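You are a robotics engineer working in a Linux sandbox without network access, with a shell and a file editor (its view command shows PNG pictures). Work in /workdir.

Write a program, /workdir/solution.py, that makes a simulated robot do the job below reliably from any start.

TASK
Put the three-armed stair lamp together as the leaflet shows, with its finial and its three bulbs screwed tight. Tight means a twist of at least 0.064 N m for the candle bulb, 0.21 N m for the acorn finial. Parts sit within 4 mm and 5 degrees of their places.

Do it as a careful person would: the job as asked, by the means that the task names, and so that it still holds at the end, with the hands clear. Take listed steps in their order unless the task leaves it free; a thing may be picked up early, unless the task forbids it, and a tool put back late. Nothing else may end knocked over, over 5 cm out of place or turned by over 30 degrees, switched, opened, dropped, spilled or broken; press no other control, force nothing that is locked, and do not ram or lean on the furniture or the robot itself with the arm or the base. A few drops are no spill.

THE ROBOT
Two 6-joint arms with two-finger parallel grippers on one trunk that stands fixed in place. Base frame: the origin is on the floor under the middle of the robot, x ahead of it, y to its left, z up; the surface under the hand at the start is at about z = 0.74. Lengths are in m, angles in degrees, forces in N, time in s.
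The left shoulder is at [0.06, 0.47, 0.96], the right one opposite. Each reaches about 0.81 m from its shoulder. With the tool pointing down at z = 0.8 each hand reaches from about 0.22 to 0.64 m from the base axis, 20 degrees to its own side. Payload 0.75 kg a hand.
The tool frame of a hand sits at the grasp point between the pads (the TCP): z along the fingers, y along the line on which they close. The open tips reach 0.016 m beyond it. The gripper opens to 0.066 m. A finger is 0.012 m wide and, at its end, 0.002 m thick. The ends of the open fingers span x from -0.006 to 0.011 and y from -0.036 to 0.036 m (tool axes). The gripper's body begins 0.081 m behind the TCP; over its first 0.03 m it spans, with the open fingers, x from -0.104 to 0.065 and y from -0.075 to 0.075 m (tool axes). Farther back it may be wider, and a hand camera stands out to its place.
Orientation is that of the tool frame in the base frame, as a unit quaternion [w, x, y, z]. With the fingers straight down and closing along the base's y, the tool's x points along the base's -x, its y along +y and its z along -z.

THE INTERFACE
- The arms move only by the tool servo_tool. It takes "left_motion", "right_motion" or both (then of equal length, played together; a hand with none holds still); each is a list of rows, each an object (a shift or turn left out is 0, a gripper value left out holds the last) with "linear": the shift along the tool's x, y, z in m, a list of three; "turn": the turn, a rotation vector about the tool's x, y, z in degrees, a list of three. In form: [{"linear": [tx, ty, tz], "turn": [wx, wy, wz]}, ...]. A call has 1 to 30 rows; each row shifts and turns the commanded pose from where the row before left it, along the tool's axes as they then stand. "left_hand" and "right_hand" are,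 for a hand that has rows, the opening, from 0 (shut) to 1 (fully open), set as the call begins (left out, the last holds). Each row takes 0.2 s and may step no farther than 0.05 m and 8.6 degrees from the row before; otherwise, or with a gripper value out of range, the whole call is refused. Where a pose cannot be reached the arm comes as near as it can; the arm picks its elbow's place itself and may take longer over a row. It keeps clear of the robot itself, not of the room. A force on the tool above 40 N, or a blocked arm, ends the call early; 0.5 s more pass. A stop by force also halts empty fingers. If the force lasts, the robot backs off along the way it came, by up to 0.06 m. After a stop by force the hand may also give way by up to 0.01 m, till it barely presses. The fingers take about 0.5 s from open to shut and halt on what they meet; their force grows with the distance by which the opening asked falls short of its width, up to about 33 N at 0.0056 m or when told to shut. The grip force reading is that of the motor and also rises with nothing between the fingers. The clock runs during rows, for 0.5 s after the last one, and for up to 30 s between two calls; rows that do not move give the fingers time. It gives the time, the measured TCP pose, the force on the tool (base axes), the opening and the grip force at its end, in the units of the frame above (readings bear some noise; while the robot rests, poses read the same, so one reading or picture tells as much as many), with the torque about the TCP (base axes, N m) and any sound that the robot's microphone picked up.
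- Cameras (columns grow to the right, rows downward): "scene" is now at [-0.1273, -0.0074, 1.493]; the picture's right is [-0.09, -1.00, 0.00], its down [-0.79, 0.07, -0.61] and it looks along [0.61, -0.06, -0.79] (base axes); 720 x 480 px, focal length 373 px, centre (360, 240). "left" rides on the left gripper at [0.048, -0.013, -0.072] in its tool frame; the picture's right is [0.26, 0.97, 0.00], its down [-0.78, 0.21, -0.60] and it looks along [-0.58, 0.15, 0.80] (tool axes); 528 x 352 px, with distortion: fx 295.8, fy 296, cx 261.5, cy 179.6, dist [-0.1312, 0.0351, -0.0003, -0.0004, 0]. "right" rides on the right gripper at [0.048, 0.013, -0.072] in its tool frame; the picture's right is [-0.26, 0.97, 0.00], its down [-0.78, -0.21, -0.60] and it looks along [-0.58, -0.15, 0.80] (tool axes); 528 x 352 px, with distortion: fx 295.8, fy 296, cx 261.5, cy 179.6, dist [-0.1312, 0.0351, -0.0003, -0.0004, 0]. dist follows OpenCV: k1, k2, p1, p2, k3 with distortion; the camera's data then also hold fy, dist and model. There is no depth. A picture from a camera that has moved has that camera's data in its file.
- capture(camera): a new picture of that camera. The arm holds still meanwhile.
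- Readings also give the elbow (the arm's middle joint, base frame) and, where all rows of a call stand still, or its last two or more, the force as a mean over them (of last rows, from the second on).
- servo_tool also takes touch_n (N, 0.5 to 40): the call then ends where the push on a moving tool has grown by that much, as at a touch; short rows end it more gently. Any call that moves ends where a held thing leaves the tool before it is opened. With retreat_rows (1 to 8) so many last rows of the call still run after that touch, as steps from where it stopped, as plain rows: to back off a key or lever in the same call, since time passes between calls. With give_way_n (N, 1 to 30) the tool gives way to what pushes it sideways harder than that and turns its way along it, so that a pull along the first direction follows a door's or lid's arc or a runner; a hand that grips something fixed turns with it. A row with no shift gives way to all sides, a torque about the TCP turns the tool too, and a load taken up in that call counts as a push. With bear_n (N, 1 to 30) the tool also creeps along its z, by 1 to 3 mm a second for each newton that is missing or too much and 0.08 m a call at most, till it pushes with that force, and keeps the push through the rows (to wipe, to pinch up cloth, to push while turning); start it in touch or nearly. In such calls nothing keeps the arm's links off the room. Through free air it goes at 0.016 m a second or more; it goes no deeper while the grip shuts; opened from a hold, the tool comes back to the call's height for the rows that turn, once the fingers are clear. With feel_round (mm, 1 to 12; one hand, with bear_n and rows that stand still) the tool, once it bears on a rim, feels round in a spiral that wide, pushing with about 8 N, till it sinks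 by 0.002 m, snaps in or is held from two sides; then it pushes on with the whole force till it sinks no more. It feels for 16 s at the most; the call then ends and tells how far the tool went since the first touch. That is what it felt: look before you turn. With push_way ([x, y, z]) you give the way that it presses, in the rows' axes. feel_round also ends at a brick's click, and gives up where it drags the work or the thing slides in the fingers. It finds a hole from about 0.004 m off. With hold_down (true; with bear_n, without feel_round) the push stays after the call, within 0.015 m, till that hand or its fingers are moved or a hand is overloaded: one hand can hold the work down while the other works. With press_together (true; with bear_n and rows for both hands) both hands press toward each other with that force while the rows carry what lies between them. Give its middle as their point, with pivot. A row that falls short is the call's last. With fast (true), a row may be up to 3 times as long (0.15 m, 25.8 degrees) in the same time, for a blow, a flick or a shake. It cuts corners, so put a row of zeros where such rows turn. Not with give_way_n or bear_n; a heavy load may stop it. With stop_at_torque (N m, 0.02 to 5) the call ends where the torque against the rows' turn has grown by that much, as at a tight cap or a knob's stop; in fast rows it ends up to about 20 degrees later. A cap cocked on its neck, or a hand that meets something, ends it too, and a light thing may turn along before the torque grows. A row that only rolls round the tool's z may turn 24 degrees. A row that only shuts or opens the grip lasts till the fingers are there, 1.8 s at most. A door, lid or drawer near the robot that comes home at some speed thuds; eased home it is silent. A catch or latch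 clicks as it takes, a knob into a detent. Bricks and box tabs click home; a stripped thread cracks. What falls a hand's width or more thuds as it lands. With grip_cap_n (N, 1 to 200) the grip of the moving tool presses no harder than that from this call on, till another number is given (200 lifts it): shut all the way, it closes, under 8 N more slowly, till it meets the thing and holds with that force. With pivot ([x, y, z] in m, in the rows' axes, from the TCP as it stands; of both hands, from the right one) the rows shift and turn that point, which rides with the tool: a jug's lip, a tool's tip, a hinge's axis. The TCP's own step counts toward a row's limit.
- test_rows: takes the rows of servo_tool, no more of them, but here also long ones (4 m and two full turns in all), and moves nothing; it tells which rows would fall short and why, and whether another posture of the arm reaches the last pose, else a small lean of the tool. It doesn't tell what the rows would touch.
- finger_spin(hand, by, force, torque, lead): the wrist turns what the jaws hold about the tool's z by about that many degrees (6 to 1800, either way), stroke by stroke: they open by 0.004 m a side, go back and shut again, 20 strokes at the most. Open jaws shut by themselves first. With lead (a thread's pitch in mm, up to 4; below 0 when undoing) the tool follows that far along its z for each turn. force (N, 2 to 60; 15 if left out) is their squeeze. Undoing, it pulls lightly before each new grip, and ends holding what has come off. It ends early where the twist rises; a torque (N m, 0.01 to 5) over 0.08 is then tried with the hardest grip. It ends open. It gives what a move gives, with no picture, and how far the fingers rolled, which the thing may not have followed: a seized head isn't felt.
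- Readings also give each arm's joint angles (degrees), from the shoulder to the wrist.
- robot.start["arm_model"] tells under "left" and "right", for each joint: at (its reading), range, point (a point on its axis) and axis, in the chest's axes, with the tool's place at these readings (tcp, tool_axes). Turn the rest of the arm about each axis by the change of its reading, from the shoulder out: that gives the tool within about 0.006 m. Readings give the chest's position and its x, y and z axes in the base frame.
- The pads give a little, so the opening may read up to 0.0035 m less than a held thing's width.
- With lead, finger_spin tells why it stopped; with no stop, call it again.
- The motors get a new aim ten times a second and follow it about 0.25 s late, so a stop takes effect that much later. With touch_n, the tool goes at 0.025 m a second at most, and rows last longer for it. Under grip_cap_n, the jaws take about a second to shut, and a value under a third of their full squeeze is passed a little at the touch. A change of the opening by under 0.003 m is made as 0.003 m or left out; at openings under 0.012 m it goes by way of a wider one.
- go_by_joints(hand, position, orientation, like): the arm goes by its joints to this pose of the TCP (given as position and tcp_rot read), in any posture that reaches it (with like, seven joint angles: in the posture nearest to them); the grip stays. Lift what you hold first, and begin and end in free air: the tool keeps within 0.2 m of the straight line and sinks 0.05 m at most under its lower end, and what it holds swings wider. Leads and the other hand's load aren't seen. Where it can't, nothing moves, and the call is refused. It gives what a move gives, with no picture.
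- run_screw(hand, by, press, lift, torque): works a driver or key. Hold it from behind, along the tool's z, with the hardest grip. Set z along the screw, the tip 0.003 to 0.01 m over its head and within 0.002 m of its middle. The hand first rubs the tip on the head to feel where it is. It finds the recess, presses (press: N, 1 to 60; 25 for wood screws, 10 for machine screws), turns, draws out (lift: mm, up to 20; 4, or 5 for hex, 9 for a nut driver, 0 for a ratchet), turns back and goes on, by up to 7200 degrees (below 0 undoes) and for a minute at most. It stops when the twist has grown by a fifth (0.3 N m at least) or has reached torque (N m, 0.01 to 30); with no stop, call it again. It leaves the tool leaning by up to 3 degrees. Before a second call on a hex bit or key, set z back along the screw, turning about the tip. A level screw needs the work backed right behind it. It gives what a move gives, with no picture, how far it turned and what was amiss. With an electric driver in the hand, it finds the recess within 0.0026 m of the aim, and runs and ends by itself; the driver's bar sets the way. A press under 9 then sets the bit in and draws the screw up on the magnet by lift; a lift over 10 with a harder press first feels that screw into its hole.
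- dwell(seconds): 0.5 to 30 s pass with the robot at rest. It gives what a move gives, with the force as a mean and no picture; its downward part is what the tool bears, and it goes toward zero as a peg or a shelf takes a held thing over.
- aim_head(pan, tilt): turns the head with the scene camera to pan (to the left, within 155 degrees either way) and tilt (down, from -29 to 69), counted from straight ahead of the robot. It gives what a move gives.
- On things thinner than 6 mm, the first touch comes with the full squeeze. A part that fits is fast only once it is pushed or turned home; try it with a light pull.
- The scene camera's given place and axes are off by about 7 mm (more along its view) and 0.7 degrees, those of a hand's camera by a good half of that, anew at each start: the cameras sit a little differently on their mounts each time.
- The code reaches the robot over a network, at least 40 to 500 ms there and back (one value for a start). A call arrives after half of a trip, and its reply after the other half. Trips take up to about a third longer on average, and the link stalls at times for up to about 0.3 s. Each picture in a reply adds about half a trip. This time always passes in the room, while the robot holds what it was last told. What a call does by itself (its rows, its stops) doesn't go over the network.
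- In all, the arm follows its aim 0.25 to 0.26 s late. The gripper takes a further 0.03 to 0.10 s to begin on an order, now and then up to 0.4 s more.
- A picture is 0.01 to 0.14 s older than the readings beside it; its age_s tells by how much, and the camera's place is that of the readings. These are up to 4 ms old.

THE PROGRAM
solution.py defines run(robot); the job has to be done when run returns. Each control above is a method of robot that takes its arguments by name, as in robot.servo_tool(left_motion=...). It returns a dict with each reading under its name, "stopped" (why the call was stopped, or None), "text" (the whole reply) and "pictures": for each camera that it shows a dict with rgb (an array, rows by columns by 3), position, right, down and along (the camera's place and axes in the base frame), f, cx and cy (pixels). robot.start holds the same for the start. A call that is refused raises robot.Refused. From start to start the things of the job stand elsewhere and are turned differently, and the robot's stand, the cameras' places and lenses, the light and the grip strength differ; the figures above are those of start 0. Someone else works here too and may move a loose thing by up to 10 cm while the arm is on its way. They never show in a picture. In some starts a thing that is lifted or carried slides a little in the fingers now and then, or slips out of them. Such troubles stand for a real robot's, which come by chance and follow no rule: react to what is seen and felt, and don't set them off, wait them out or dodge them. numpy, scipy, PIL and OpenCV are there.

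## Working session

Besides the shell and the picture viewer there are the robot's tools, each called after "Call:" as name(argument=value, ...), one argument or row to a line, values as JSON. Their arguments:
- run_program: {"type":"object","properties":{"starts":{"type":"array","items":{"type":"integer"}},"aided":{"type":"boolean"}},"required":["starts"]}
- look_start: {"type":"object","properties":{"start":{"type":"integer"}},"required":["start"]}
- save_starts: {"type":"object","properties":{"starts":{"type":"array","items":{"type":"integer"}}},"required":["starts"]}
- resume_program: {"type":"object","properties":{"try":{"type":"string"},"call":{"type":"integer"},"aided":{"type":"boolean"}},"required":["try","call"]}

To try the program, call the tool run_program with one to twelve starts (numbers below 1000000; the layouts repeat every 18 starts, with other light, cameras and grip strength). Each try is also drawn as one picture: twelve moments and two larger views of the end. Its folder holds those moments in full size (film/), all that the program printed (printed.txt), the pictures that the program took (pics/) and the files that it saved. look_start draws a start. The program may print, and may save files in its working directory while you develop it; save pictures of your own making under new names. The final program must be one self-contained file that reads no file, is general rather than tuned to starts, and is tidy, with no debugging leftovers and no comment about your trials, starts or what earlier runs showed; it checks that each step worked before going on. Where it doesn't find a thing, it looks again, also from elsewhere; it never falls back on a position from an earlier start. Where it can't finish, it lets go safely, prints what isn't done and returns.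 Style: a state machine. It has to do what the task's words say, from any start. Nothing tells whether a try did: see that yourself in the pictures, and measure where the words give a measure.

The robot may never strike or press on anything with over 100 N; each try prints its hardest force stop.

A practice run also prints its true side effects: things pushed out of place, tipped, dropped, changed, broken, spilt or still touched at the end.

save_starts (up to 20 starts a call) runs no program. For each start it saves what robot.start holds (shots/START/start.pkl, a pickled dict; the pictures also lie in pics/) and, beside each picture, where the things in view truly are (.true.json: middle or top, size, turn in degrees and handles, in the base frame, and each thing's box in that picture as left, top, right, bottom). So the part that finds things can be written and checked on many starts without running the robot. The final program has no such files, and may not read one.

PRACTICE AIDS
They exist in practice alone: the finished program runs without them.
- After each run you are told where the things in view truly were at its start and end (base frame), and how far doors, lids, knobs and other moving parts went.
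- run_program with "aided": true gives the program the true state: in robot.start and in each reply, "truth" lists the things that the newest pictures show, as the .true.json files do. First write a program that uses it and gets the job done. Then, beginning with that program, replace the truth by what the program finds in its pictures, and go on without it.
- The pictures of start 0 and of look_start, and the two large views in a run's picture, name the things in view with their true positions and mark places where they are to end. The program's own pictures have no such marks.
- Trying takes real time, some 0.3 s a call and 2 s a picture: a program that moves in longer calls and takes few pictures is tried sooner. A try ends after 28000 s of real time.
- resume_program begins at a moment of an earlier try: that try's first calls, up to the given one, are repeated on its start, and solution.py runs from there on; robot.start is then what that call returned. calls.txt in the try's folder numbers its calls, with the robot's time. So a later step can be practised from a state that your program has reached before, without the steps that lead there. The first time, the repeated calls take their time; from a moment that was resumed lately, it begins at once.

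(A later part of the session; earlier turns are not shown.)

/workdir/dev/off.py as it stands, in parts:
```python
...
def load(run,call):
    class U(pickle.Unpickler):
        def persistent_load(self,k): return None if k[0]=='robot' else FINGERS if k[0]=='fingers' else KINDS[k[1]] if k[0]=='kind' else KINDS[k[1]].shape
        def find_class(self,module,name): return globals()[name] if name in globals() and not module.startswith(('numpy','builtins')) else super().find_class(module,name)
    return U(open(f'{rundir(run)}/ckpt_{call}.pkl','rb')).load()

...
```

```bash
cd /workdir && cat src/h_world.py
```

```text
# ---------------------------------------------------------------- the robot among the things

class Head:
    """The scene camera's pose as the robot gives it."""

    def __init__(self, picture):
        self.T = from_picture(picture)

    @staticmethod
    def jacobian():
        return np.zeros((6, Belief.SIZE))


class World:
    """All that is known about the robot and the table, kept up to date from pictures."""

    SEEN = 0.5

    def __init__(self, robot):
        self.robot, self.belief, self.rng = robot, Belief(), np.random.default_rng(0)
        self.kinds, self.open_fingers = catalogue(), Shape(finger_solids())
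        self.lamp_room = Shape([Lathe([(0, 0), (160, 0), (160, 150), (0, 150)], BRASS)], 8 * MM)
        self.hands = [Hand(self.belief, self.call, robot.start, name) for name in ('left', 'right')]
        self.head = Head(robot.start['pictures']['scene'])
        self.eye = Body(self.belief, np.eye(4), self.head)
        self.eye.loosen(0.6, (5, 5, 9), self.eye.T)
        self.things = [Thing(self.belief, kind) for kind in self.kinds.values() for _ in range(kind.count)]
        self.table_colours, self.table_sides, self.mirages = {}, None, []

    def call(self, tool, **arguments):
        try:
            reply = getattr(self.robot, tool)(**arguments)
        except self.robot.Refused as refusal:
            raise Refusal(f'{tool} was refused: {refusal}') from None
        if 'left_position' in reply:
            for hand in self.hands:
                hand.read(reply)
        return reply

    def all(self, name):
        return [thing for thing in self.things if thing.kind.name == name]

    def known(self, but=()):
        return [thing for thing in self.things if thing.known and thing not in but]

    def on_table(self, points):
        """How far each point (x, y) lies inside the table's edge."""
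        return -(points @ self.table_sides[:, :2].T + self.table_sides[:, 2]).max(-1)

    # -- looking

    def find_table(self, view):
        """Takes the table's outline from the green that a view from the head shows."""
        green = cv2.morphologyEx((view.share[..., GREEN] > 0.6).astype(np.uint8), cv2.MORPH_OPEN, np.ones((5, 5)))
        _, patches, sizes, _ = cv2.connectedComponentsWithStats(green)
        pixels = np.argwhere(patches == 1 + np.argmax(sizes[1:, cv2.CC_STAT_AREA]))[:, ::-1]
        outline = cv2.convexHull(pixels.astype(np.int32))[:, 0]
        self.table_sides = ConvexHull(view.on_level(outline, TABLE_Z)[:, :2]).equations

    def table_in(self, view):
        """The pixels of a view that look down on the table, well inside its edge."""
        pixels = np.mgrid[0:view.width:4, 0:view.height:4].T
        inside = self.on_table(view.on_level(pixels, TABLE_Z)[..., :2]) > 15 * MM
        return cv2.resize(inside.astype(np.uint8), (view.width, view.height), interpolation=cv2.INTER_NEAREST) > 0

    def picture(self, hand=None):
        """A new view from a hand's camera, or from the head."""
        name, camera = (hand.name, hand.camera) if hand else ('scene', self.eye)
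        picture = self.call('capture', camera=name)['pictures'][name]
        if hand:
            hand.read_picture(picture)
        else:
            self.head.T = from_picture(picture)
        colour = table_colour(picture['rgb'])
        if colour is not None or name not in self.table_colours:
            self.table_colours[name] = np.array([137.0, 150.0, 124.0]) if colour is None else colour
        view = View(picture, camera.T, self.table_colours[name])
        view.camera = camera
        return view

    def mask_robot(self, view):
        view.robot_depth[:] = 9
        for hand in self.hands:
            if view.camera is not hand.camera:
                for centre, radius in zip(*hand.balls()):
                    view.hide_behind(centre + CUBE * (0.85 * radius + 4 * MM), 1)
                continue
            depths = np.arange(16, -65, -4)
            sections = [[(x, y + hand.opening / MM / 2, z) for x in s[:2] for y in s[2:]]
                        for z, s in zip(depths, map(finger_section, depths))]
            for mirror in (1, -1):
                for piece in zip(sections, sections[1:]):
                    view.hide_behind(apply(hand.T, np.vstack(piece) * (MM, mirror * MM, MM)), 3)

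    def find_fingers(self, hand, view):
        """Measures how the camera sits on the hand, from the open fingers in its picture."""
        relation = hand.fingers.against(hand.camera)
        spread = relation @ self.belief.P @ relation.T
        fit = best_fit(view, self.open_fingers, hand.T, spread, [], False, self.rng)
        if fit is None or fit.support < 0.4:
            return False
        self.belief.update(fit.rows @ relation, fit.values, fit.noise())
        view.T = hand.camera.T
        return True

    def in_front_of(self, view, thing, T):
        """The known things that may hide parts of a thing at pose T."""
        eye, middle = view.T[:3, 3], apply(T, thing.shape.centre)
        way, found = unit(middle - eye), []
        for other in self.known(but=[thing]):
            to = other.middle - eye
            if norm(to - way * np.clip(to @ way, 0, norm(middle - eye))) < other.shape.radius + thing.shape.radius:
                found.append((other.shape, other.T))
        return found

    def measure(self, view, thing, thorough):
        """Fits a thing near where it is believed to be, and learns from that.

        Gives True if it is there, False if it is not, and None if this view cannot tell.
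        """
        relation, others = thing.against(view.camera), self.in_front_of(view, thing, thing.T)
        spread, fit, play, merit = relation @ self.belief.P @ relation.T, None, None, -1
        for k, wider in enumerate(thing.plays()[:3 if thorough else 1]):
            tried = best_fit(view, thing.shape, thing.T, spread + wider, others, thing.kind.is_round, self.rng)
            if tried is None:
                return None
            if tried.support * min(1, tried.edges / max((fit or tried).edges, 1) + 0.2) - 0.025 * k > merit:
                fit, play, merit = tried, wider, tried.support - 0.025 * k
        note_fit(self, view, thing, fit)
        if fit.support < self.SEEN or fit.edges < 20:
            return False if fit.support < 0.35 and fit.edges >= 30 else None
        if self.belief.surprise(fit.rows @ relation, fit.values, fit.noise()) > 25:
            if fit.support < 0.6:
                return None
            self.belief.P[thing.slot, thing.slot] += play + np.outer(fit.step, fit.step)
        self.learn(view, thing, fit)
        return True

    def learn(self, view, thing, fit):
        self.belief.update(fit.rows @ thing.against(view.camera), fit.values, fit.noise())
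        view.T = view.camera.T
        if thing.kind.name == 'foot' and not any(arm.in_lamp or arm.grip is not None for arm in self.all('arm')):
            turn, margin = pocket_turn(view, thing.T)
            if abs(turn) > 5 * DEG and margin > 0.03:
                say('pockets turned', turn / DEG, margin)
                thing.local = thing.local @ rz(turn)
                thing.loosen(3 * UP, 0, thing.T)

    def look(self, hand=None, first=()):
        """Takes a picture and measures all that it shows; gives the view, with the outcome for each thing."""
        view = self.picture(hand)
        self.mask_robot(view)
        sizes = {}
        for thing in self.known():
            middle = apply(inv(view.T), thing.middle)
            size = view.focal[0] * thing.shape.radius / norm(middle)
            outside = np.abs(view.project(middle) - view.middle) - view.middle
            if middle[2] > 0 and outside.max() < size and (hand is None or norm(middle) < 0.45 or thing in first):
                sizes[thing] = size
        view.outcome = {}
        for thing in sorted(sizes, key=lambda t: (t.kind.name == 'leaflet', t in first, -sizes[t])):
            view.outcome[thing] = seen = self.measure(view, thing, thing in first)
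            if seen is not None:
                thing.misses = 0 if seen else thing.misses + 1
        return view

    # -- keeping clear

    @staticmethod
    def gaps(centres, radii, obstacles, limit):
        """For each set of balls, its least distance from the obstacles (shape, pose), up to limit."""
        least = np.full(len(centres), limit)
        for shape, T in obstacles:
            offset = centres - apply(T, shape.centre)
            near = np.einsum('kni,kni->kn', offset, offset) < (shape.radius + radii + limit) ** 2
            sets, balls = np.nonzero(near)
            if len(sets):
                np.minimum.at(least, sets, shape.distance(apply(inv(T), centres[sets, balls])) - radii[balls])
        return least

    def obstacles(self, but=()):
        return [(thing.shape, thing.T) for thing in self.known(but)]

    def clearance(self, hand, q, opening, obstacles, limit=30 * MM, others=True, floor=TABLE_Z):
        """For each posture, how far the hand and arm stay from the table, the obstacles and the rest of the robot."""
        frames, gripper = hand.frames(q), gripper_balls(opening)
        limb = limb_balls(frames)
        centres = np.concatenate([apply(frames[-1], gripper[:, :3]), limb], 1)
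        radii = np.r_[gripper[:, 3], LIMB_RADII]
        padded = radii + np.where(radii > 16 * MM, 4 * MM, 0)
        least = np.minimum(self.gaps(centres, padded, obstacles, limit), (centres[..., 2] - padded).min(1) - floor)
        bench = np.maximum(centres[:, :len(gripper), 0] - 0.195, centres[:, :len(gripper), 2] - 0.84)
        least = np.minimum(least, (bench - padded[:len(gripper)]).min(1))
        body = centres[:, :len(BODY_BALLS) - 3, None]
        own = np.linalg.norm(body - limb[:, None], axis=3) - BODY_BALLS[:-3, 3, None] - (LIMB_RADII - 10 * MM)
        least = np.minimum(least, np.where(own.min((1, 2)) < 0, -1, 1))
        if others:
            there, sizes = self.other(hand).balls()
            big, large = radii > 10 * MM, sizes > 10 * MM
            apart = np.linalg.norm(centres[:, big, None] - there[large], axis=3) - radii[big, None] - sizes[large]
            least = np.minimum(least, apart.min((1, 2)) - 40 * MM)
        return least

    def load_clearance(self, thing, poses, obstacles, limit=30 * MM):
        points = apply(poses, thing.shape.skin[:250])
        least = self.gaps(points, np.zeros(points.shape[1]), obstacles, limit)
        return np.minimum(least, points[..., 2].min(1) - TABLE_Z)

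    def other(self, hand):
        return self.hands[1 - self.hands.index(hand)]

    # -- travelling

    @property
    def safe_level(self):
        """The height to keep above: while the place of a part is in doubt, it may stand anywhere."""
        return TABLE_Z + 65 * MM * any(thing.kind.is_part and not thing.checked for thing in self.things)

    def room_at(self, hand, q):
        """How far the hand and its load stay from all else; a load also keeps in from the table's edge."""
        obstacles = self.obstacles(but=[hand.load])
        room = self.clearance(hand, q, hand.opening, obstacles, floor=self.safe_level)
        if hand.load:
            poses = hand.frames(q)[-1] @ hand.load.local
            inside = self.on_table(apply(poses, hand.load.shape.centre[None])[:, 0, :2])
            room = np.min([room, self.load_clearance(hand.load, poses, obstacles), 0.3 * inside], 0)
        return room

    def route(self, hand, goal, margin):
        """Postures that lead to the goal by straight moves of the joints, clear of everything and as low as may be."""
        def between(a, b):
            return np.linspace(a, b, 2 + int(np.abs((b - a) * (0.6, 0.6, 0.5, 0.25, 0.25, 0.12)).sum() / (12 * MM)))

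        def free(a, b):
            q = between(a, b)
            tips = hand.frames(q)[-1][:, :3, 3]
            away = np.linalg.norm(tips[:, None] - tips[[0, -1]], axis=2)
            need = np.minimum(margin, (self.room_at(hand, q[[0, -1]]) - 3 * MM + 0.2 * away).min(1))
            return all((self.room_at(hand, q[k::3]) >= need[k::3]).all() for k in range(min(3, len(q))))

        def raised(q, height):
            for inward in (0, 0.3, 0.7):
                T = hand.frames(q)[-1]
                back = unit((shoulder(hand.side) - T[:3, 3]) * (1, 1, 0))
                higher = hand.posture_near(moved(T, height * (UP + inward * back)), q)
                if within_limits(higher):
                    return higher
            return q

        def exits(q):
            """The posture itself and those straight above it that can be reached from it, by height."""
            found, least = {0: q}, min(self.room_at(hand, q[None])[0], margin) - 3 * MM
            for height in (0.03, 0.06, 0.1, 0.15, 0.22):
                room = self.room_at(hand, between(q, raised(q, height)))
                if room.min() >= least and room[-1] > margin / 2:
                    found[height] = raised(q, height)
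            return found

        if free(hand.q, goal):
            return [goal]
        ups, downs = exits(hand.q), exits(goal)
        for up, down in sorted(((up, down) for up in ups for down in downs), key=lambda pair: sum(pair) + max(pair)):
            a, b = ups[up], downs[down]
            over = raised((a + b) / 2, 0.06)
            for stops in [[a, b]] + [[a, over, b]] * bool(self.room_at(hand, over[None])[0] > margin):
                if all(free(p, q) for p, q in zip(stops, stops[1:])):
                    return stops[not up:] + [goal] * bool(down)
        trees = [[[hand.q] * bool(up) + [a] for up, a in ups.items()],
                 [[goal] * bool(down) + [b] for down, b in downs.items()]]
        for _ in range(150):
            base = raised(hand.q + self.rng.uniform() * (goal - hand.q), self.rng.uniform(0.02, 0.25))
            q = np.clip(base + self.rng.normal(0, (12, 8, 8, 12, 12, 30)) * DEG, JOINT_LOW, JOINT_HIGH)
            if self.room_at(hand, q[None])[0] < margin:
                continue
            joined = []
            for tree in trees:
                nearest = sorted(tree, key=lambda branch: norm(branch[-1] - q))[:2]
                joined.append(next((branch + [q] for branch in nearest if free(branch[-1], q)), None))
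                tree += [joined[-1]] if joined[-1] else []
            if all(joined):
                return joined[0][1:] + joined[1][-2::-1]
        return None

    def travel(self, hand, goal):
        """Takes a hand through free air to a posture."""
        stops = self.route(hand, goal, 22 * MM) or self.route(hand, goal, 10 * MM)
        if stops is None:
            raise Trouble(f'no free way for the {hand.name} hand')
        for before, stop in zip([hand.q] + stops, stops):
            legs = int(np.ceil(np.abs((stop - before) * (1, 1, 1, 0.5, 0.7, 0.3)).max() / (40 * DEG)))
            for leg in range(1, legs + 1):
                q = before + (stop - before) * leg / legs
                if leg == legs or abs(q[4]) > 8 * DEG:
                    hand.jump(q)

    def park(self, hand):
        """Takes a hand out of the other's way and out of the head's view."""
        if np.abs(hand.q - PARKED).max() > 8 * DEG:
            self.travel(hand, PARKED)

    def viewpoints(self, hand, point, but=()):
        """Postures from which a hand's camera has a point in view between its fingers, as (cost, hand, posture)."""
        yaw, pitch, distance = np.meshgrid(np.arange(0, 360, 22.5) * DEG, np.array([-15, 0, 15, 30, 45]) * DEG,
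                                           (0.19, 0.24, 0.3))
        tools, distance = tool_facing(yaw.ravel(), pitch.ravel()), distance.ravel()
        cameras = tools @ hand.camera.local
        sight = cameras[:, :3, :3] @ unit((0.03 * hand.side, -0.17, 1))
        eyes = point - distance[:, None] * sight
        tools[:, :3, 3] = eyes - cameras[:, :3, 3]
        q = hand.postures(tools)[:, 0]
        cost = 0.3 * strain(q) + 25 * distance + (np.arccos(-sight[:, 2]) / (15 * DEG) - 2.2) ** 2 + 0.2 * np.abs(q - hand.q).sum(1)
        live = np.flatnonzero(np.isfinite(cost))
        room = self.clearance(hand, q[live], FULL_OPENING, self.obstacles(), others=False, floor=self.safe_level)
        live = live[room > 25 * MM]
        for shape, T in self.obstacles(but):
            into = inv(T)
            cost[live] += 5 * shape.blocks(np.tile(apply(into, point), (len(live), 1)), apply(into, eyes[live]), 0.01)
        return [(cost[k], hand, q[k]) for k in live]

    def go_and_see(self, point, but=(), vary=0):
        """Takes the camera that is best placed for it to a view of a point; gives its hand, or None."""
        views = [view for hand in self.hands for view in self.viewpoints(hand, point, but)]
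        views.sort(key=lambda view: view[0] + self.rng.uniform(0, 2 * min(vary, 3)))
        for _, hand, q in views[:4]:
            self.park(self.other(hand))
            if self.route(hand, q, 22 * MM):
                self.travel(hand, q)
                if hand.opening < FULL_OPENING - 4 * MM:
                    hand.set_opening(FULL_OPENING)
                return hand
        return None
```

```bash
cd /workdir && cat dev/off.py dev/brief.py dev/resume.sh dev/aid.py tmp/lay.py; cat dev/sub.py; cat build.sh
```

```text
# exec this: offline access to the sources and to checkpoints.  job=load('016_start39',170)
import glob,pickle,io,sys,types,time
exec(''.join(open(f).read() for f in sorted(glob.glob('/workdir/src/*.py'))))
np.set_printoptions(precision=2,suppress=True,linewidth=200)
def say(*a): print(*[np.round(w,2) if isinstance(w,(float,np.ndarray)) else w for w in a])
def note_fit(*a): pass
def truth_near(*a): return ''
Setting.say=lambda *a: None
KINDS=catalogue(); FINGERS=Shape(finger_solids())
def rundir(run): return glob.glob(f'/workdir/runs/*{run}')[-1]
def log_of(run): return pickle.load(open(rundir(run)+'/log.pkl','rb'))
def load(run,call):
    class U(pickle.Unpickler):
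        def persistent_load(self,k): return None if k[0]=='robot' else FINGERS if k[0]=='fingers' else KINDS[k[1]] if k[0]=='kind' else KINDS[k[1]].shape
        def find_class(self,module,name): return globals()[name] if name in globals() and not module.startswith(('numpy','builtins')) else super().find_class(module,name)
    return U(open(f'{rundir(run)}/ckpt_{call}.pkl','rb')).load()

NAMES = {'lamp foot': 'foot', 'lamp arm': 'arm', 'fluted shade': 'shade', 'hub cover': 'cover', 'turned column': 'column',
         'candle bulb': 'bulb', 'acorn finial': 'finial', 'bulb holder': 'bulb holder', 'arm holder': 'arm holder',
         'leaflet': 'leaflet'}


def pic_files(run):
    import os
    d=rundir(run); L=log_of(run)
    return dict(zip([i+1 for i,c in enumerate(L['calls']) if c[0]=='capture'],[f for f in sorted(glob.glob(d+'/pics/*.png'),key=lambda f:int(os.path.basename(f).split('_')[0])) if not os.path.basename(f).startswith('000')]))

_W={}
def scene_at(run,call):
    """(world, view, truth) as believed at a look of a run; hands are posed roughly"""
    import copy
    L=log_of(run); n=next(n for n in L['notes'] if n[0]=='look' and n[1]==call); files=pic_files(run)
    class R: start=L['start']; Refused=Exception
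    global catalogue
    catalogue=lambda: KINDS
    if run not in _W: _W[run]=World(R)
    w=_W[run]
    def view_of(n):
        cam=n[2]; p=dict(L['calls'][n[1]-1][2]['pictures'][cam]); p['rgb']=cv2.imread(files[n[1]])[:,:,::-1]
        c=table_colour(p['rgb']); v=View(p,n[3],np.array([137.,150,124]) if c is None else c); return v
    if w.table_sides is None: w.find_table(view_of(next(n for n in L['notes'] if n[0]=='look')))
    r=next(c[2] for c in L['calls'][:call][::-1] if c[0]!='capture' and not isinstance(c[2],str))
    for h,(T,o,off) in zip(w.hands,n[5]):
        h.read(r); h.offset.value=off.copy(); h.play.value*=0; h.base.local=np.eye(4); h.base.local=T@inv(h.T)
    v=view_of(n); v.camera=w.eye if n[2]=='scene' else w.hands[n[2]=='right'].camera
    v.camera.local=inv(v.camera.parent.T)@v.T
    w.belief.P*=0
    for t in w.things: t.known=False; t.put(np.eye(4))
    for i,name,T,o in n[4]: w.things[i].known=True; w.things[i].put(T)
    v.camera.loosen(0.3,2,v.T)
    w.mask_robot(v)
    return w,v,L['calls'][call-1][2].get('truth',[])

def draw(v,shape,T,im,col):
    for x,y in Contour(v,shape,T,(),spacing=3).found: im[int(y+.5),int(x+.5)]=col

def montage(ims,cols,scale=1,path='/workdir/tmp/a.png'):
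    h,w=max(i.shape[0] for i in ims),max(i.shape[1] for i in ims); rows=-(-len(ims)//cols); out=np.zeros((rows*h,cols*w,3),np.uint8)
    for k,i in enumerate(ims): out[k//cols*h:k//cols*h+i.shape[0],k%cols*w:k%cols*w+i.shape[1]]=i
    cv2.imwrite(path,cv2.resize(out[:,:,::-1],None,fx=scale,fy=scale,interpolation=cv2.INTER_AREA if scale<1 else cv2.INTER_CUBIC))
# brief.py RUN...: takes, puts, releases, troubles
import pickle,glob,sys,re
for run in sys.argv[1:]:
    L=pickle.load(open(glob.glob(f'/workdir/runs/*{run}')[-1]+'/log.pkl','rb')); print('\n==',run,len(L['calls']),end='')
    for n in L['notes']:
        if n[0]!='say': continue
        s=re.sub(r' +',' ',n[2]).replace('[ ','[')
        if s.startswith('take'): m=re.match(r'take (\w+ \d+) (\w)\w+ pitch (\S+) yaw (\S+) cost (\S+)',s); print(f'\n{n[1]} {m[1]} {m[2]} p{float(m[3]):.0f} y{float(m[4]):.0f} c{m[5]}',end='')
        elif s.startswith('put '): m=re.match(r'put \w+ on (.*?) \[(\S+) (\S+) .*?cost (\S+)',s); print(f' ->{m[1]}({float(m[2]):.0f},{float(m[3]):.0f}) c{m[4]}',end='')
        elif s.startswith('released'): m=re.match(r'released (\w)\w+ (None|\[.*?\]) (\S+) (.*)',s); t=re.search(r'\], \S+, (\d+),',m[4]); print(f' rel{m[1]} {m[2] if m[2]!="None" else ""} lean {float(m[3]):.0f}/{t[1] if t else "?"}',end='')
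        elif s.startswith('TROUBLE'): print(f' !!{n[1]} {s[8:70]}',end='')
        elif s.startswith('site'): print(f'\n{n[1]} {s}',end='')
        elif s.startswith('STATE survey'): print(f' [survey {n[1]}]',end='')
        elif s.startswith('twists'): print(' tw',s[7:],end='')
        elif s.startswith('pushed'): print(' push',s[7:s.index(']')+1],end='')
        elif s.startswith('Traceback'): print('\n'+s[-600:])
print()
#!/bin/bash
# resume.sh RUN CALL : append that checkpoint to the dev solution.py
python3 - "$1" "$2" <<'P'
import sys,glob,base64,zlib
d=glob.glob(f'/workdir/runs/*{sys.argv[1]}')[-1]
b=base64.b64encode(zlib.compress(open(f'{d}/ckpt_{sys.argv[2]}.pkl','rb').read())).decode()
open('/workdir/solution.py','a').write(f'\nRESUMED_AT, RESUME = {sys.argv[2]}, "{b}"\n')
P


# ---- development aids
NAMES = {'lamp foot': 'foot', 'lamp arm': 'arm', 'fluted shade': 'shade', 'hub cover': 'cover', 'turned column': 'column',
         'candle bulb': 'bulb', 'acorn finial': 'finial', 'bulb holder': 'bulb holder', 'arm holder': 'arm holder',
         'leaflet': 'leaflet'}
NOTES = []


def say(*words):
    NOTES.append(('say', len(REC.calls), ' '.join(str(np.round(w, 2)) if isinstance(w, (float, np.ndarray)) else str(w) for w in words)))


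def note_fit(self, view, thing, fit):
    if fit is not None:
        J = thing.against(view.camera)
        c = adjoint(inv(thing.level_frame) @ thing.T)
        NOTES.append(('fit', len(REC.calls), self.things.index(thing), thing.kind.name, fit.support, fit.edges, c @ fit.step,
                      np.sqrt(np.diag(c @ J @ self.belief.P @ J.T @ c.T)), inv(view.T) @ fit.T))


_look = World.look


def _look_noted(self, hand=None, first=()):
    view = _look(self, hand, first)
    NOTES.append(('look', len(REC.calls), hand.name if hand else 'scene', view.T.copy(),
                  [(i, t.kind.name, t.T.copy(), view.outcome.get(t, '-')) for i, t in enumerate(self.things) if t.known],
                  [(h.T.copy(), h.opening, h.offset.value.copy()) for h in self.hands]))
    return view


World.look = _look_noted


def dev_run(robot, main):
    global REC
    import traceback
    np.set_printoptions(precision=2, suppress=True, linewidth=200)
    REC = Recorder(robot)
    try:
        main(REC)
    except Exception:
        say(traceback.format_exc())
        print(traceback.format_exc().splitlines()[-1][:200])
    finally:
        REC.save(notes=NOTES)


def _fake_module():
    import sys, types
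    m = types.ModuleType(__name__); m.__dict__.update(globals()); sys.modules[__name__] = m


def checkpoint(obj, w):
    import pickle, io
    _fake_module()
    names = {id(w.robot): ('robot', ''), id(w.open_fingers): ('fingers', '')}
    for k, kind in w.kinds.items():
        names[id(kind)], names[id(kind.shape)] = ('kind', k), ('shape', k)
    class P(pickle.Pickler):
        def persistent_id(self, o): return names.get(id(o))
    with open(f'ckpt_{len(REC.calls) + RESUMED_AT}.pkl', 'wb') as f:
        P(f).dump(obj)


RESUMED_AT, RESUME = 0, None


def restore(robot):
    import pickle, io, base64, zlib
    _fake_module()
    kinds, fingers = catalogue(), Shape(finger_solids())
    class U(pickle.Unpickler):
        def persistent_load(self, k):
            return robot if k[0] == 'robot' else fingers if k[0] == 'fingers' else kinds[k[1]] if k[0] == 'kind' else kinds[k[1]].shape
        def find_class(self, module, name):
            return globals()[name] if name in globals() and not module.startswith(('numpy', 'builtins')) else super().find_class(module, name)
    return U(io.BytesIO(zlib.decompress(base64.b64decode(RESUME)))).load()


def truth_near(thing):
    t = next((c[2]['truth'] for c in REC.calls[::-1] if c[0] == 'capture' and 'truth' in c[2]), [])
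    return [(x['centre'], x['yaw'], x['tilt'], x['foot_top_z']) for x in t if NAMES.get(x['name']) == thing.kind.name and norm(x['centre'] - thing.middle) < .04]


def force(hand):
    return next(np.array(c[2][hand.name + '_contact_force']) for c in REC.calls[::-1] if c[0] != 'capture')


def _setting_say(self, what):
    say(' ', what, np.r_[self.off, self.height] / MM, 'virtual', (self.place.T[:3, :3].T @ (apply(self.hand.frames(self.hand.rest)[-1], self.peg) - self.spot(0))) / MM,
        'tilt', log(self.spin.T @ (inv(self.place.T) @ self.thing.T)[:3, :3]) / DEG, 'F', force(self.hand), 'e', round(self.hand.effort, 1))


Setting.say = _setting_say
import json,sys
for n in map(int,sys.argv[1:]):
    t=json.load(open(f'shots/{n}/pics/000_scene.true.json')); t=t['things'] if isinstance(t,dict) else t
    print(n,'; '.join(f"{x['name'].split()[-1] if 'holder' not in x['name'] else x['name']}({x['centre'][0]*100:.0f},{x['centre'][1]*100:.0f}{'' if x['tilt']<10 else ',t%d'%x['tilt']})" for x in t))
def sub(path, old, new):
    s=open('/workdir/'+path).read(); assert s.count(old)==1, (path, old, s.count(old)); open('/workdir/'+path,'w').write(s.replace(old,new))
def cut(path, start, end, new):
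    s=open('/workdir/'+path).read(); assert s.count(start)==1, (path, start, s.count(start)); i=s.index(start); j=s.index(end,i+1) if end else len(s)
    open('/workdir/'+path,'w').write(s[:i]+new+s[j:])
#!/bin/bash
# build.sh [main.py]: development build; without argument the final program (dev-only lines dropped)
cd /workdir
if [ -n "$1" ]; then cat src/*.py dev/rec.py dev/aid.py "$@" > solution.py; else cat src/*.py | grep -vE '^\s*(say|note_fit|self\.say)\(' > solution.py; fi
python3 -m py_compile solution.py && rm -rf __pycache__
```

```bash
cd /workdir && ls -t tmp/*.py | head -40; grep -l "true.json" tmp/*.py dev/*.py exp/*.py; python3 - <<'E'
import json
for n in range(18):
    t=json.load(open(f'shots/{n}/pics/000_scene.true.json')); t=t['things'] if isinstance(t,dict) else t
    if n==6: print([x for x in t if x['name']=='lamp arm'][0])
    print(n,'; '.join(f"{x['name'].split()[-1]}({x['centre'][0]*100:.0f},{x['centre'][1]*100:.0f},{x['centre'][2]*1000:.0f},y{x['yaw']:.0f},t{x['tilt']})" for x in t if (x['name']=='lamp arm' and x['centre'][2]<.781) or (x['tilt']>20)))
E
```

```text
tmp/k1.py
tmp/e2.py
tmp/e1.py
tmp/s2.py
tmp/s1.py
tmp/y1.py
tmp/ed.py
tmp/r2.py
tmp/r1.py
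tmp/refus.py
tmp/d3.py
tmp/cls.py
tmp/h1.py
tmp/t1.py
tmp/lay.py
tmp/lay.py
dev/det0.py
dev/mock.py
0 arm(45,46,771,y-177,t0); arm(61,32,771,y85,t0); bulb(35,3,753,y-142,t86); bulb(33,-12,753,y-102,t86); bulb(33,-27,753,y-106,t86); finial(32,-21,754,y-31,t90)
1 arm(49,49,771,y-86,t0); arm(61,32,771,y-104,t0); arm(34,34,771,y-9,t0); bulb(34,-35,753,y-113,t86); bulb(51,-18,753,y-121,t86); bulb(32,-13,753,y-10,t86); finial(54,5,754,y158,t90)
2 arm(50,44,771,y-147,t0); arm(51,30,779,y-13,t0); arm(32,21,771,y-109,t0); bulb(36,-3,753,y-73,t86); bulb(30,-24,753,y-59,t86); bulb(30,8,753,y163,t86); finial(58,-31,754,y26,t90)
3 arm(53,47,771,y132,t0); bulb(33,-8,753,y153,t86); bulb(61,-32,753,y-8,t86); bulb(33,-36,753,y149,t86); finial(62,-24,754,y-15,t90)
4 arm(53,59,771,y-83,t0); arm(52,43,779,y-98,t0); arm(39,54,771,y48,t0); bulb(37,-1,753,y-69,t86); bulb(36,-10,753,y-87,t86); bulb(46,-32,753,y140,t86); finial(53,-17,754,y4,t90)
5 arm(34,50,771,y-71,t0); arm(49,50,771,y180,t0); arm(36,28,771,y90,t0); bulb(35,-24,753,y157,t86); bulb(41,-2,753,y159,t86); bulb(55,-36,753,y33,t86); finial(32,-10,754,y56,t90)
{'name': 'lamp arm', 'centre': [0.416, 0.457, 0.759], 'size': [0.122, 0.052, 0.066], 'yaw': -101.0, 'tilt': 57, 'foot_top_z': [0.716, 0.803], 'box': [174, 296, 212, 313]}
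6 arm(42,46,759,y-101,t57); arm(58,42,771,y168,t0); bulb(32,-36,753,y103,t86); bulb(53,-32,753,y-10,t86); bulb(33,-4,753,y-89,t86); finial(33,10,754,y144,t90)
7 arm(63,54,771,y-162,t0); arm(41,30,771,y23,t0); arm(47,57,771,y-31,t0); bulb(41,-7,753,y-103,t86); bulb(43,2,753,y-66,t86); bulb(36,2,753,y70,t86); finial(49,2,754,y-180,t90)
8 arm(54,52,763,y-33,t67); bulb(48,-21,753,y137,t86); bulb(41,-28,753,y-77,t86); bulb(27,5,753,y135,t86); finial(31,-17,754,y39,t90)
9 arm(44,50,771,y42,t0); bulb(63,-23,753,y-69,t86); bulb(38,-9,753,y72,t86); bulb(52,-33,753,y49,t86); finial(31,-21,754,y9,t90)
10 arm(61,45,771,y81,t0); arm(55,28,779,y-3,t0); arm(38,46,771,y-2,t0); bulb(48,-38,753,y-81,t86); bulb(60,-32,753,y67,t86); bulb(41,-25,753,y-130,t86); finial(39,3,754,y-123,t90)
11 arm(50,47,763,y-72,t47); bulb(48,-2,753,y-102,t86); bulb(46,-7,753,y138,t86); bulb(74,-26,753,y132,t86); finial(36,-20,754,y28,t90)
12 arm(43,54,771,y-140,t0); arm(54,48,771,y-85,t0); bulb(51,-36,753,y-180,t86); bulb(26,-0,753,y108,t86); bulb(49,-23,753,y167,t86); finial(35,-36,754,y-91,t90)
13 arm(56,50,779,y-92,t0); arm(35,28,771,y-129,t0); arm(52,28,779,y4,t1); bulb(46,-4,753,y172,t86); bulb(34,-7,753,y-15,t86); bulb(34,-16,753,y-65,t86); finial(46,-39,754,y-22,t90)
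14 arm(52,42,771,y166,t0); arm(52,20,765,y133,t64); bulb(72,-29,753,y-75,t86); bulb(32,6,753,y-146,t86); bulb(33,-33,753,y114,t86); finial(58,-23,754,y-31,t90)
15 arm(32,45,771,y-10,t0); arm(45,17,759,y174,t90); bulb(45,-5,753,y-109,t86); bulb(58,-20,753,y-20,t86); bulb(41,-37,753,y-109,t86); finial(38,-5,754,y-99,t90)
16 arm(49,46,771,y104,t0); arm(53,26,779,y64,t0); arm(36,44,771,y21,t0); bulb(65,-39,753,y136,t86); bulb(55,-16,753,y-31,t86); bulb(31,-28,753,y93,t86); finial(33,0,754,y106,t90)
17 arm(49,42,771,y-13,t0); arm(49,4,771,y-171,t0); bulb(33,-30,753,y-87,t86); bulb(60,-43,753,y126,t86); bulb(37,-41,753,y139,t86); finial(32,-21,754,y-93,t90)
```

```bash
cd /workdir && rm -f tmp/a.png && python3 - <<'E'
import json,cv2,numpy as np
ims=[]
for n in (6,8,11,14,15,7):
    t=json.load(open(f'shots/{n}/pics/000_scene.true.json')); t=t['things'] if isinstance(t,dict) else t
    a=max((x for x in t if x['name']=='lamp arm'),key=lambda x:(x['tilt'],x['centre'][0]))
    b=a['box']; cx,cy=(b[0]+b[2])//2,(b[1]+b[3])//2
    im=cv2.imread(f'shots/{n}/pics/000_scene.png')
    c=im[max(cy-45,0):cy+45,max(cx-55,0):cx+55]
    c=cv2.resize(c,(440,360),interpolation=cv2.INTER_CUBIC); cv2.putText(c,str(n),(5,25),0,0.9,(0,0,255),2); ims.append(c)
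cv2.imwrite('tmp/a.png',np.vstack([np.hstack(ims[:3]),np.hstack(ims[3:])]))
E
cat dev/det0.py | head -40
```

```text
# detector on saved starts (arms in the way)
import sys,glob,pickle,json,time
sys.path.insert(0,'/workdir/dev'); from mont import mont
for f in sorted(glob.glob('/workdir/src/*.py'))+['/workdir/dev/aid.py']: exec(open(f).read())
World.note=lambda *a:None
_k=catalogue(); catalogue=lambda:_k
class R:
    class Refused(Exception): pass
    def __init__(s,n): s.start=pickle.load(open(f'/workdir/shots/{n}/start.pkl','rb'))
    def capture(s,camera): return dict(pictures={camera:s.start['pictures'][camera]})
def draw(w,v,sc=2):
    im=cv2.resize(v.rgb,None,fx=sc,fy=sc,interpolation=cv2.INTER_CUBIC)
    for t in w.known():
        for x,y in Contour(v,t.shape,t.T,w.in_front_of(v,t,t.T),1.5).found: im[min(int((y+.5)*sc),im.shape[0]-1),min(int((x+.5)*sc),im.shape[1]-1)]=(255,0,255)
    return im
if __name__=='__main__':
  ims=[]
  for n in map(int,sys.argv[1:]):
    r=R(n); w=World(r); t0=time.time(); v=w.picture(); w.mask_robot(v); w.find_table(v); s=Search(w,v,[])
    tr=json.load(open(f'/workdir/shots/{n}/pics/000_scene.true.json')); tr=tr['things'] if isinstance(tr,dict) else tr
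    out=[]
    for t in w.things:
        q,fit=s.best(t)
        if q>.4: s.adopt(t,fit)
        d=min([norm((np.array(x['centre'])-t.middle)[:2]) for x in tr if NAMES.get(x['name'])==t.kind.name],default=9) if t.known else 9
        out.append(f"{t.kind.name[:4]} {q:.2f}/{d*1e3:.0f}")
    print(n,' '.join(out),f'{time.time()-t0:.0f}s'); ims.append(draw(w,v)[300:760,180:1340])
  mont(ims,2,'/workdir/tmp/a.png',0.85)
```

View /workdir/tmp/a.png

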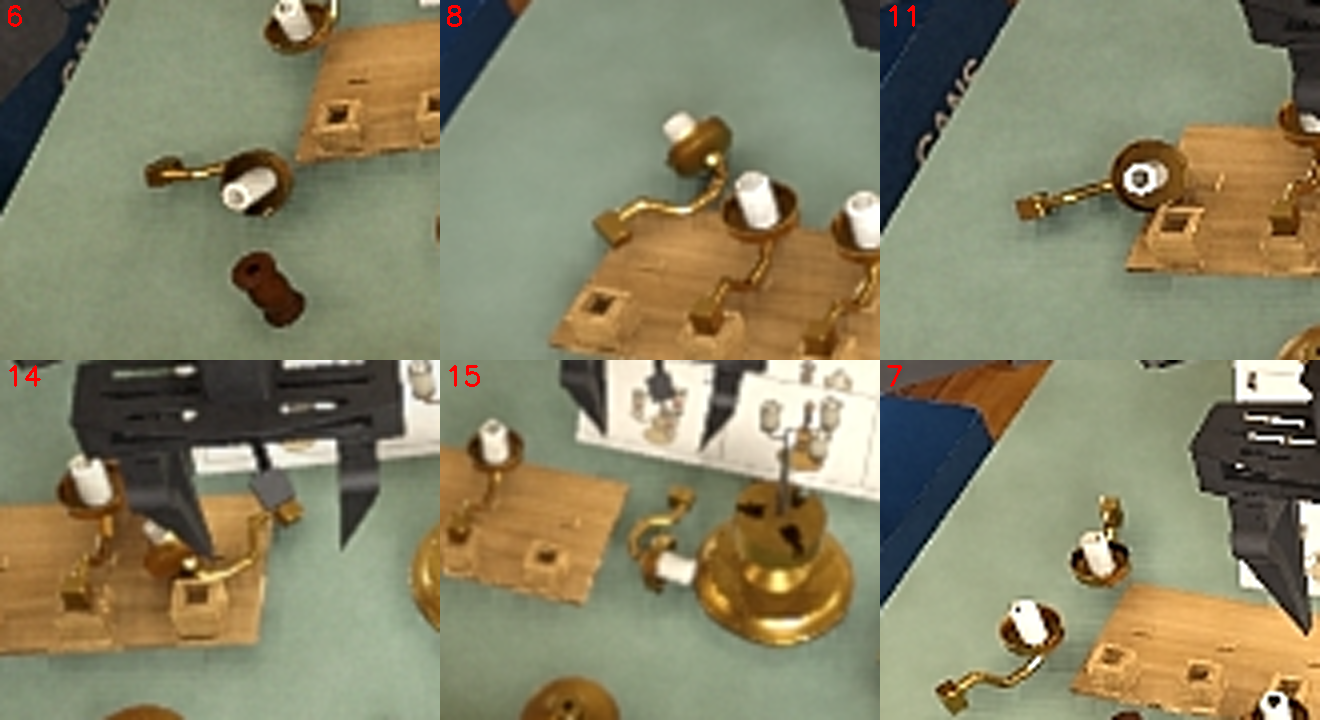

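```bash
cd /workdir && cat dev/mock.py | head -50; cat src/i_find.py
```

```text
# kinematic stand-in: replays no pictures, only checks that the code runs
import pickle,sys,time,json
exec(open('/workdir/solution.py').read())
class Mock:
    class Refused(Exception): pass
    def __init__(s,n):
        s.start=pickle.load(open(f'/workdir/shots/{n}/start.pkl','rb')); s.last={k:v for k,v in s.start.items() if k!='pictures'}
        t=json.load(open(f'/workdir/shots/{n}/pics/000_scene.true.json')); s.truth=t['things'] if isinstance(t,dict) else t
        s.q={h:np.delete(s.start[h+'_joint angles'],2)*DEG for h in('left','right')}; s.side=dict(left=1,right=-1)
        s.aim={h:s.q[h]-SAG for h in s.q}; s.mount={h:inv(links(s.side[h],s.q[h])[-1])@from_picture(s.start['pictures'][h]) for h in s.q}
    def set(s,h,aim): s.aim[h]=aim; s.q[h]=np.clip(s.q[h],aim+SAG-FRICTION,aim+SAG+FRICTION)
    def reply(s):
        for h,q in s.q.items():
            T=links(s.side[h],q)[-1]; s.last.update({h+'_position':T[:3,3].round(4),h+'_tcp_rot':np.roll(Rotation.from_matrix(T[:3,:3]).as_quat(),1).round(3),h+'_joint angles':np.insert(q/DEG,2,0).round(1)})
        return dict(s.last)
    def go_by_joints(s,hand,position,orientation,like): s.set(hand,np.delete(like,2)*DEG); return s.reply()
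    def aim_head(s,**k): return s.reply()
    def dwell(s,**k): return s.reply()
    def finger_spin(s,**k): return dict(s.reply(),text="twist")
    def servo_tool(s,**k):
        for h in s.q:
            if h+'_hand' in k: s.last[h+'_grip_width']=k[h+'_hand']*.066 or (s.last[h+'_grip_width']-.023 if s.last[h+'_grip_width']<.0659 else .057)
            for r in k.get(h+'_motion',[]):
                if norm(r['linear'])>.05 or norm(r.get('turn',0))>8.6: raise s.Refused('row too long')
                T=links(s.side[h],s.aim[h])[-1]@pose(exp(np.array(r.get('turn',[0,0,0]))*DEG),r['linear']); Q=postures(s.side[h],T); s.set(h,Q[np.argmin(np.abs(Q-s.aim[h]).sum(1))])
        return s.reply()
    width=.025
    def capture(s,camera):
        p=dict(s.start['pictures'][camera])
        if camera!='scene':
            T=links(s.side[camera],s.q[camera])[-1]@s.mount[camera]; p.update(position=T[:3,3],right=T[:3,0],down=T[:3,1],along=T[:3,2],rgb=np.zeros_like(p['rgb'])+np.uint8([137,150,124]))
        return dict(pictures={camera:p},truth=s.truth)
World.measure=lambda *a:True
if __name__=='__main__':
    import os; os.chdir('/workdir/tmp'); t=time.time()
    if len(sys.argv)>2: import cProfile,pstats; cProfile.run('run(Mock(int(sys.argv[1])))','p.prof'); pstats.Stats('p.prof').sort_stats('cumtime').print_stats(25)
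    else: run(Mock(int(sys.argv[1])))
    for n in NOTES:
        if n[0]=='say': print(n[1],n[2])
    print(time.time()-t)


# ---------------------------------------------------------------- finding things

class Search:
    """Finds things in one view by trying their rests all over the table."""

    def __init__(self, world, view):
        self.world, self.view = world, view
        self.evidence = view.share - np.float32(0.45)
        self.evidence[..., WHITE] *= np.clip((view.signal[..., 0] - 0.45) / 0.3, 0.1, 1)  # a shade is dark inside
        self.evidence[(view.robot_depth < 9) | ~world.table_in(view)] = 0
        self.evidence[[0, -1]] = self.evidence[:, [0, -1]] = 0
        for thing in world.known():
            self.explain(thing)

    def explain(self, thing):
        """What a known thing covers speaks for no other; only holders and the leaflet leave room before them."""
        kind = thing.kind
        covered = np.any([self.view.covered_by(apply(thing.T, piece), 4 if kind.name == 'leaflet' else 1)[0]
                          for piece in kind.shape.pieces], 0)
        if kind.material == WOOD:
            self.evidence[covered, BRASS] -= 0.6 * np.maximum(self.evidence[covered, WOOD], 0)
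        self.evidence[covered, slice(None) if kind.is_part else kind.material] = -0.05

    def colour_score(self, kind, poses, offsets=np.zeros((1, 3))):
        """For each pose and each shift of it, how well the colours under the shape suit it."""
        points = apply(poses, kind.probes)[:, None] + offsets[:, None]
        return self.evidence[(*self.view.cells(self.view.pixels(points)), kind.probe_material)] @ kind.probe_weight

    def guesses(self, kind, centre, radius, count):
        """The poses, unlike each other, that suit the colours best."""
        step = np.clip(kind.shape.radius / 16, 2.5 * MM, 8 * MM)
        grid = np.mgrid[0.15:0.9:step, -0.8:0.8:step, 0:1].reshape(3, -1).T
        in_reach = np.hypot(grid[:, 0] - shoulder(1)[0], np.abs(grid[:, 1]) - shoulder(1)[1]) < 0.76
        grid = grid[(np.linalg.norm(grid[:, :2] - centre[:2], axis=1) < radius) & (in_reach | (not kind.is_part))]
        promising = cv2.dilate(np.ascontiguousarray(self.evidence[..., kind.material]), np.ones((3, 3))) > 0.05
        poses, scores = [], []
        for rest in kind.rests:
            mark = apply(rest, kind.mark)
            heights = (10 * MM, 40 * MM, 70 * MM) if kind.name == 'shade' else (mark[2],)
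            spots = grid[np.any([promising[self.view.cells(self.view.pixels(grid + (TABLE_Z + z) * UP))]
                                 for z in heights], 0)]
            for yaw in kind.yaws(rest) if len(spots) else ():
                T = shift(z=TABLE_Z) @ rz(yaw) @ shift(*-mark[:2]) @ rest
                score = self.colour_score(kind, T[None], spots)[0]
                for k in np.argsort(-score)[:200]:
                    poses.append(moved(T, spots[k]))
                    scores.append(score[k] + 0.1 * (len(kind.yaws(rest)) == 1))
        if not poses:
            return []
        poses, scores, chosen = np.array(poses), np.array(scores), []
        ends = kind.shape.radius * np.vstack([np.zeros(3), np.eye(3)[2 if kind.is_round else 0:]])
        ends = apply(poses, kind.shape.centre + ends)
        while len(chosen) < count and scores.max() > 0.03:
            best = np.argmax(scores)
            chosen.append(poses[best])
            scores[np.linalg.norm(ends - ends[best], axis=2).max(1) < min(0.6 * kind.shape.radius, 0.025)] = -1
        return chosen

    def quality(self, kind, fit):
        """How well a fit is borne out by edges, by the colours inside it and by those around it; at most about 1."""
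        if fit is None or fit.edges < Fit.LEAST_EDGES:
            return 0.0
        inside = self.colour_score(kind, fit.T[None])[0, 0]
        contrast = fit.contour.outline_score(fit.T, np.zeros((1, 6)), 2)[0]
        return 0.5 * fit.support + min(0.6 * inside, 3 * inside - 0.2) + 0.3 * contrast - 0.003 * fit.surprise

    def best(self, thing, centre=np.zeros(2), radius=9.0, count=8):
        """The quality and the fit of the likeliest pose for a thing."""
        kind, world, fits = thing.kind, self.world, []
        J = self.view.camera.jacobian()
        camera_spread = J @ world.belief.P @ J.T
        likely = [T for T in [thing.T] + [place.T for place in free_places(world, thing)]
                  if norm(T[:2, 3] - centre[:2]) < radius and T[2, 3] > TABLE_Z - 5 * MM]
        for T in self.guesses(kind, centre, radius, count) + likely:
            middle, into = apply(T, kind.shape.centre), adjoint(inv(T))
            mirages = world.mirages if self.view.camera is world.eye else []
            if not any(name == kind.name and norm(middle - spot) < 0.025 for name, spot in mirages):
                root = into @ adjoint(shift(*middle)) * kind.rest_error(kind.yaw_step / DEG / 2, 3)
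                spread = root @ root.T + into @ camera_spread @ into.T
                others = world.in_front_of(self.view, thing, T)
                fits.append(best_fit(self.view, kind.shape, T, spread, others, kind.is_round, world.rng))
        return max(((self.quality(kind, fit), fit) for fit in fits), key=lambda pair: pair[0], default=(0.0, None))

    def find(self, thing, least, centre=np.zeros(2), radius=9.0):
        """Adopts the likeliest pose for a thing, if its quality is at least so high."""
        quality, fit = self.best(thing, centre, radius)
        say('find', thing.kind.name, self.world.things.index(thing), quality, fit and apply(fit.T, thing.shape.centre) / MM)
        if quality > least:
            self.adopt(thing, fit)
        return thing.known

    def adopt(self, thing, fit):
        """Takes it that a thing lies on the table as fitted."""
        before = thing.T
        thing.put(fit.guess)
        error = thing.kind.rest_error(20, 20)
        thing.loosen(error[:3] / DEG, error[3:] / MM, thing.level_frame)
        thing.known, thing.checked, thing.done, thing.misses, thing.seat = True, False, False, 0, None
        self.world.learn(self.view, thing, fit)
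        if thing.kind.name == 'foot':
            thing.local = min((thing.local @ T for T in SLOTS), key=lambda T: gap(T, before)[1])
        self.explain(thing)
```

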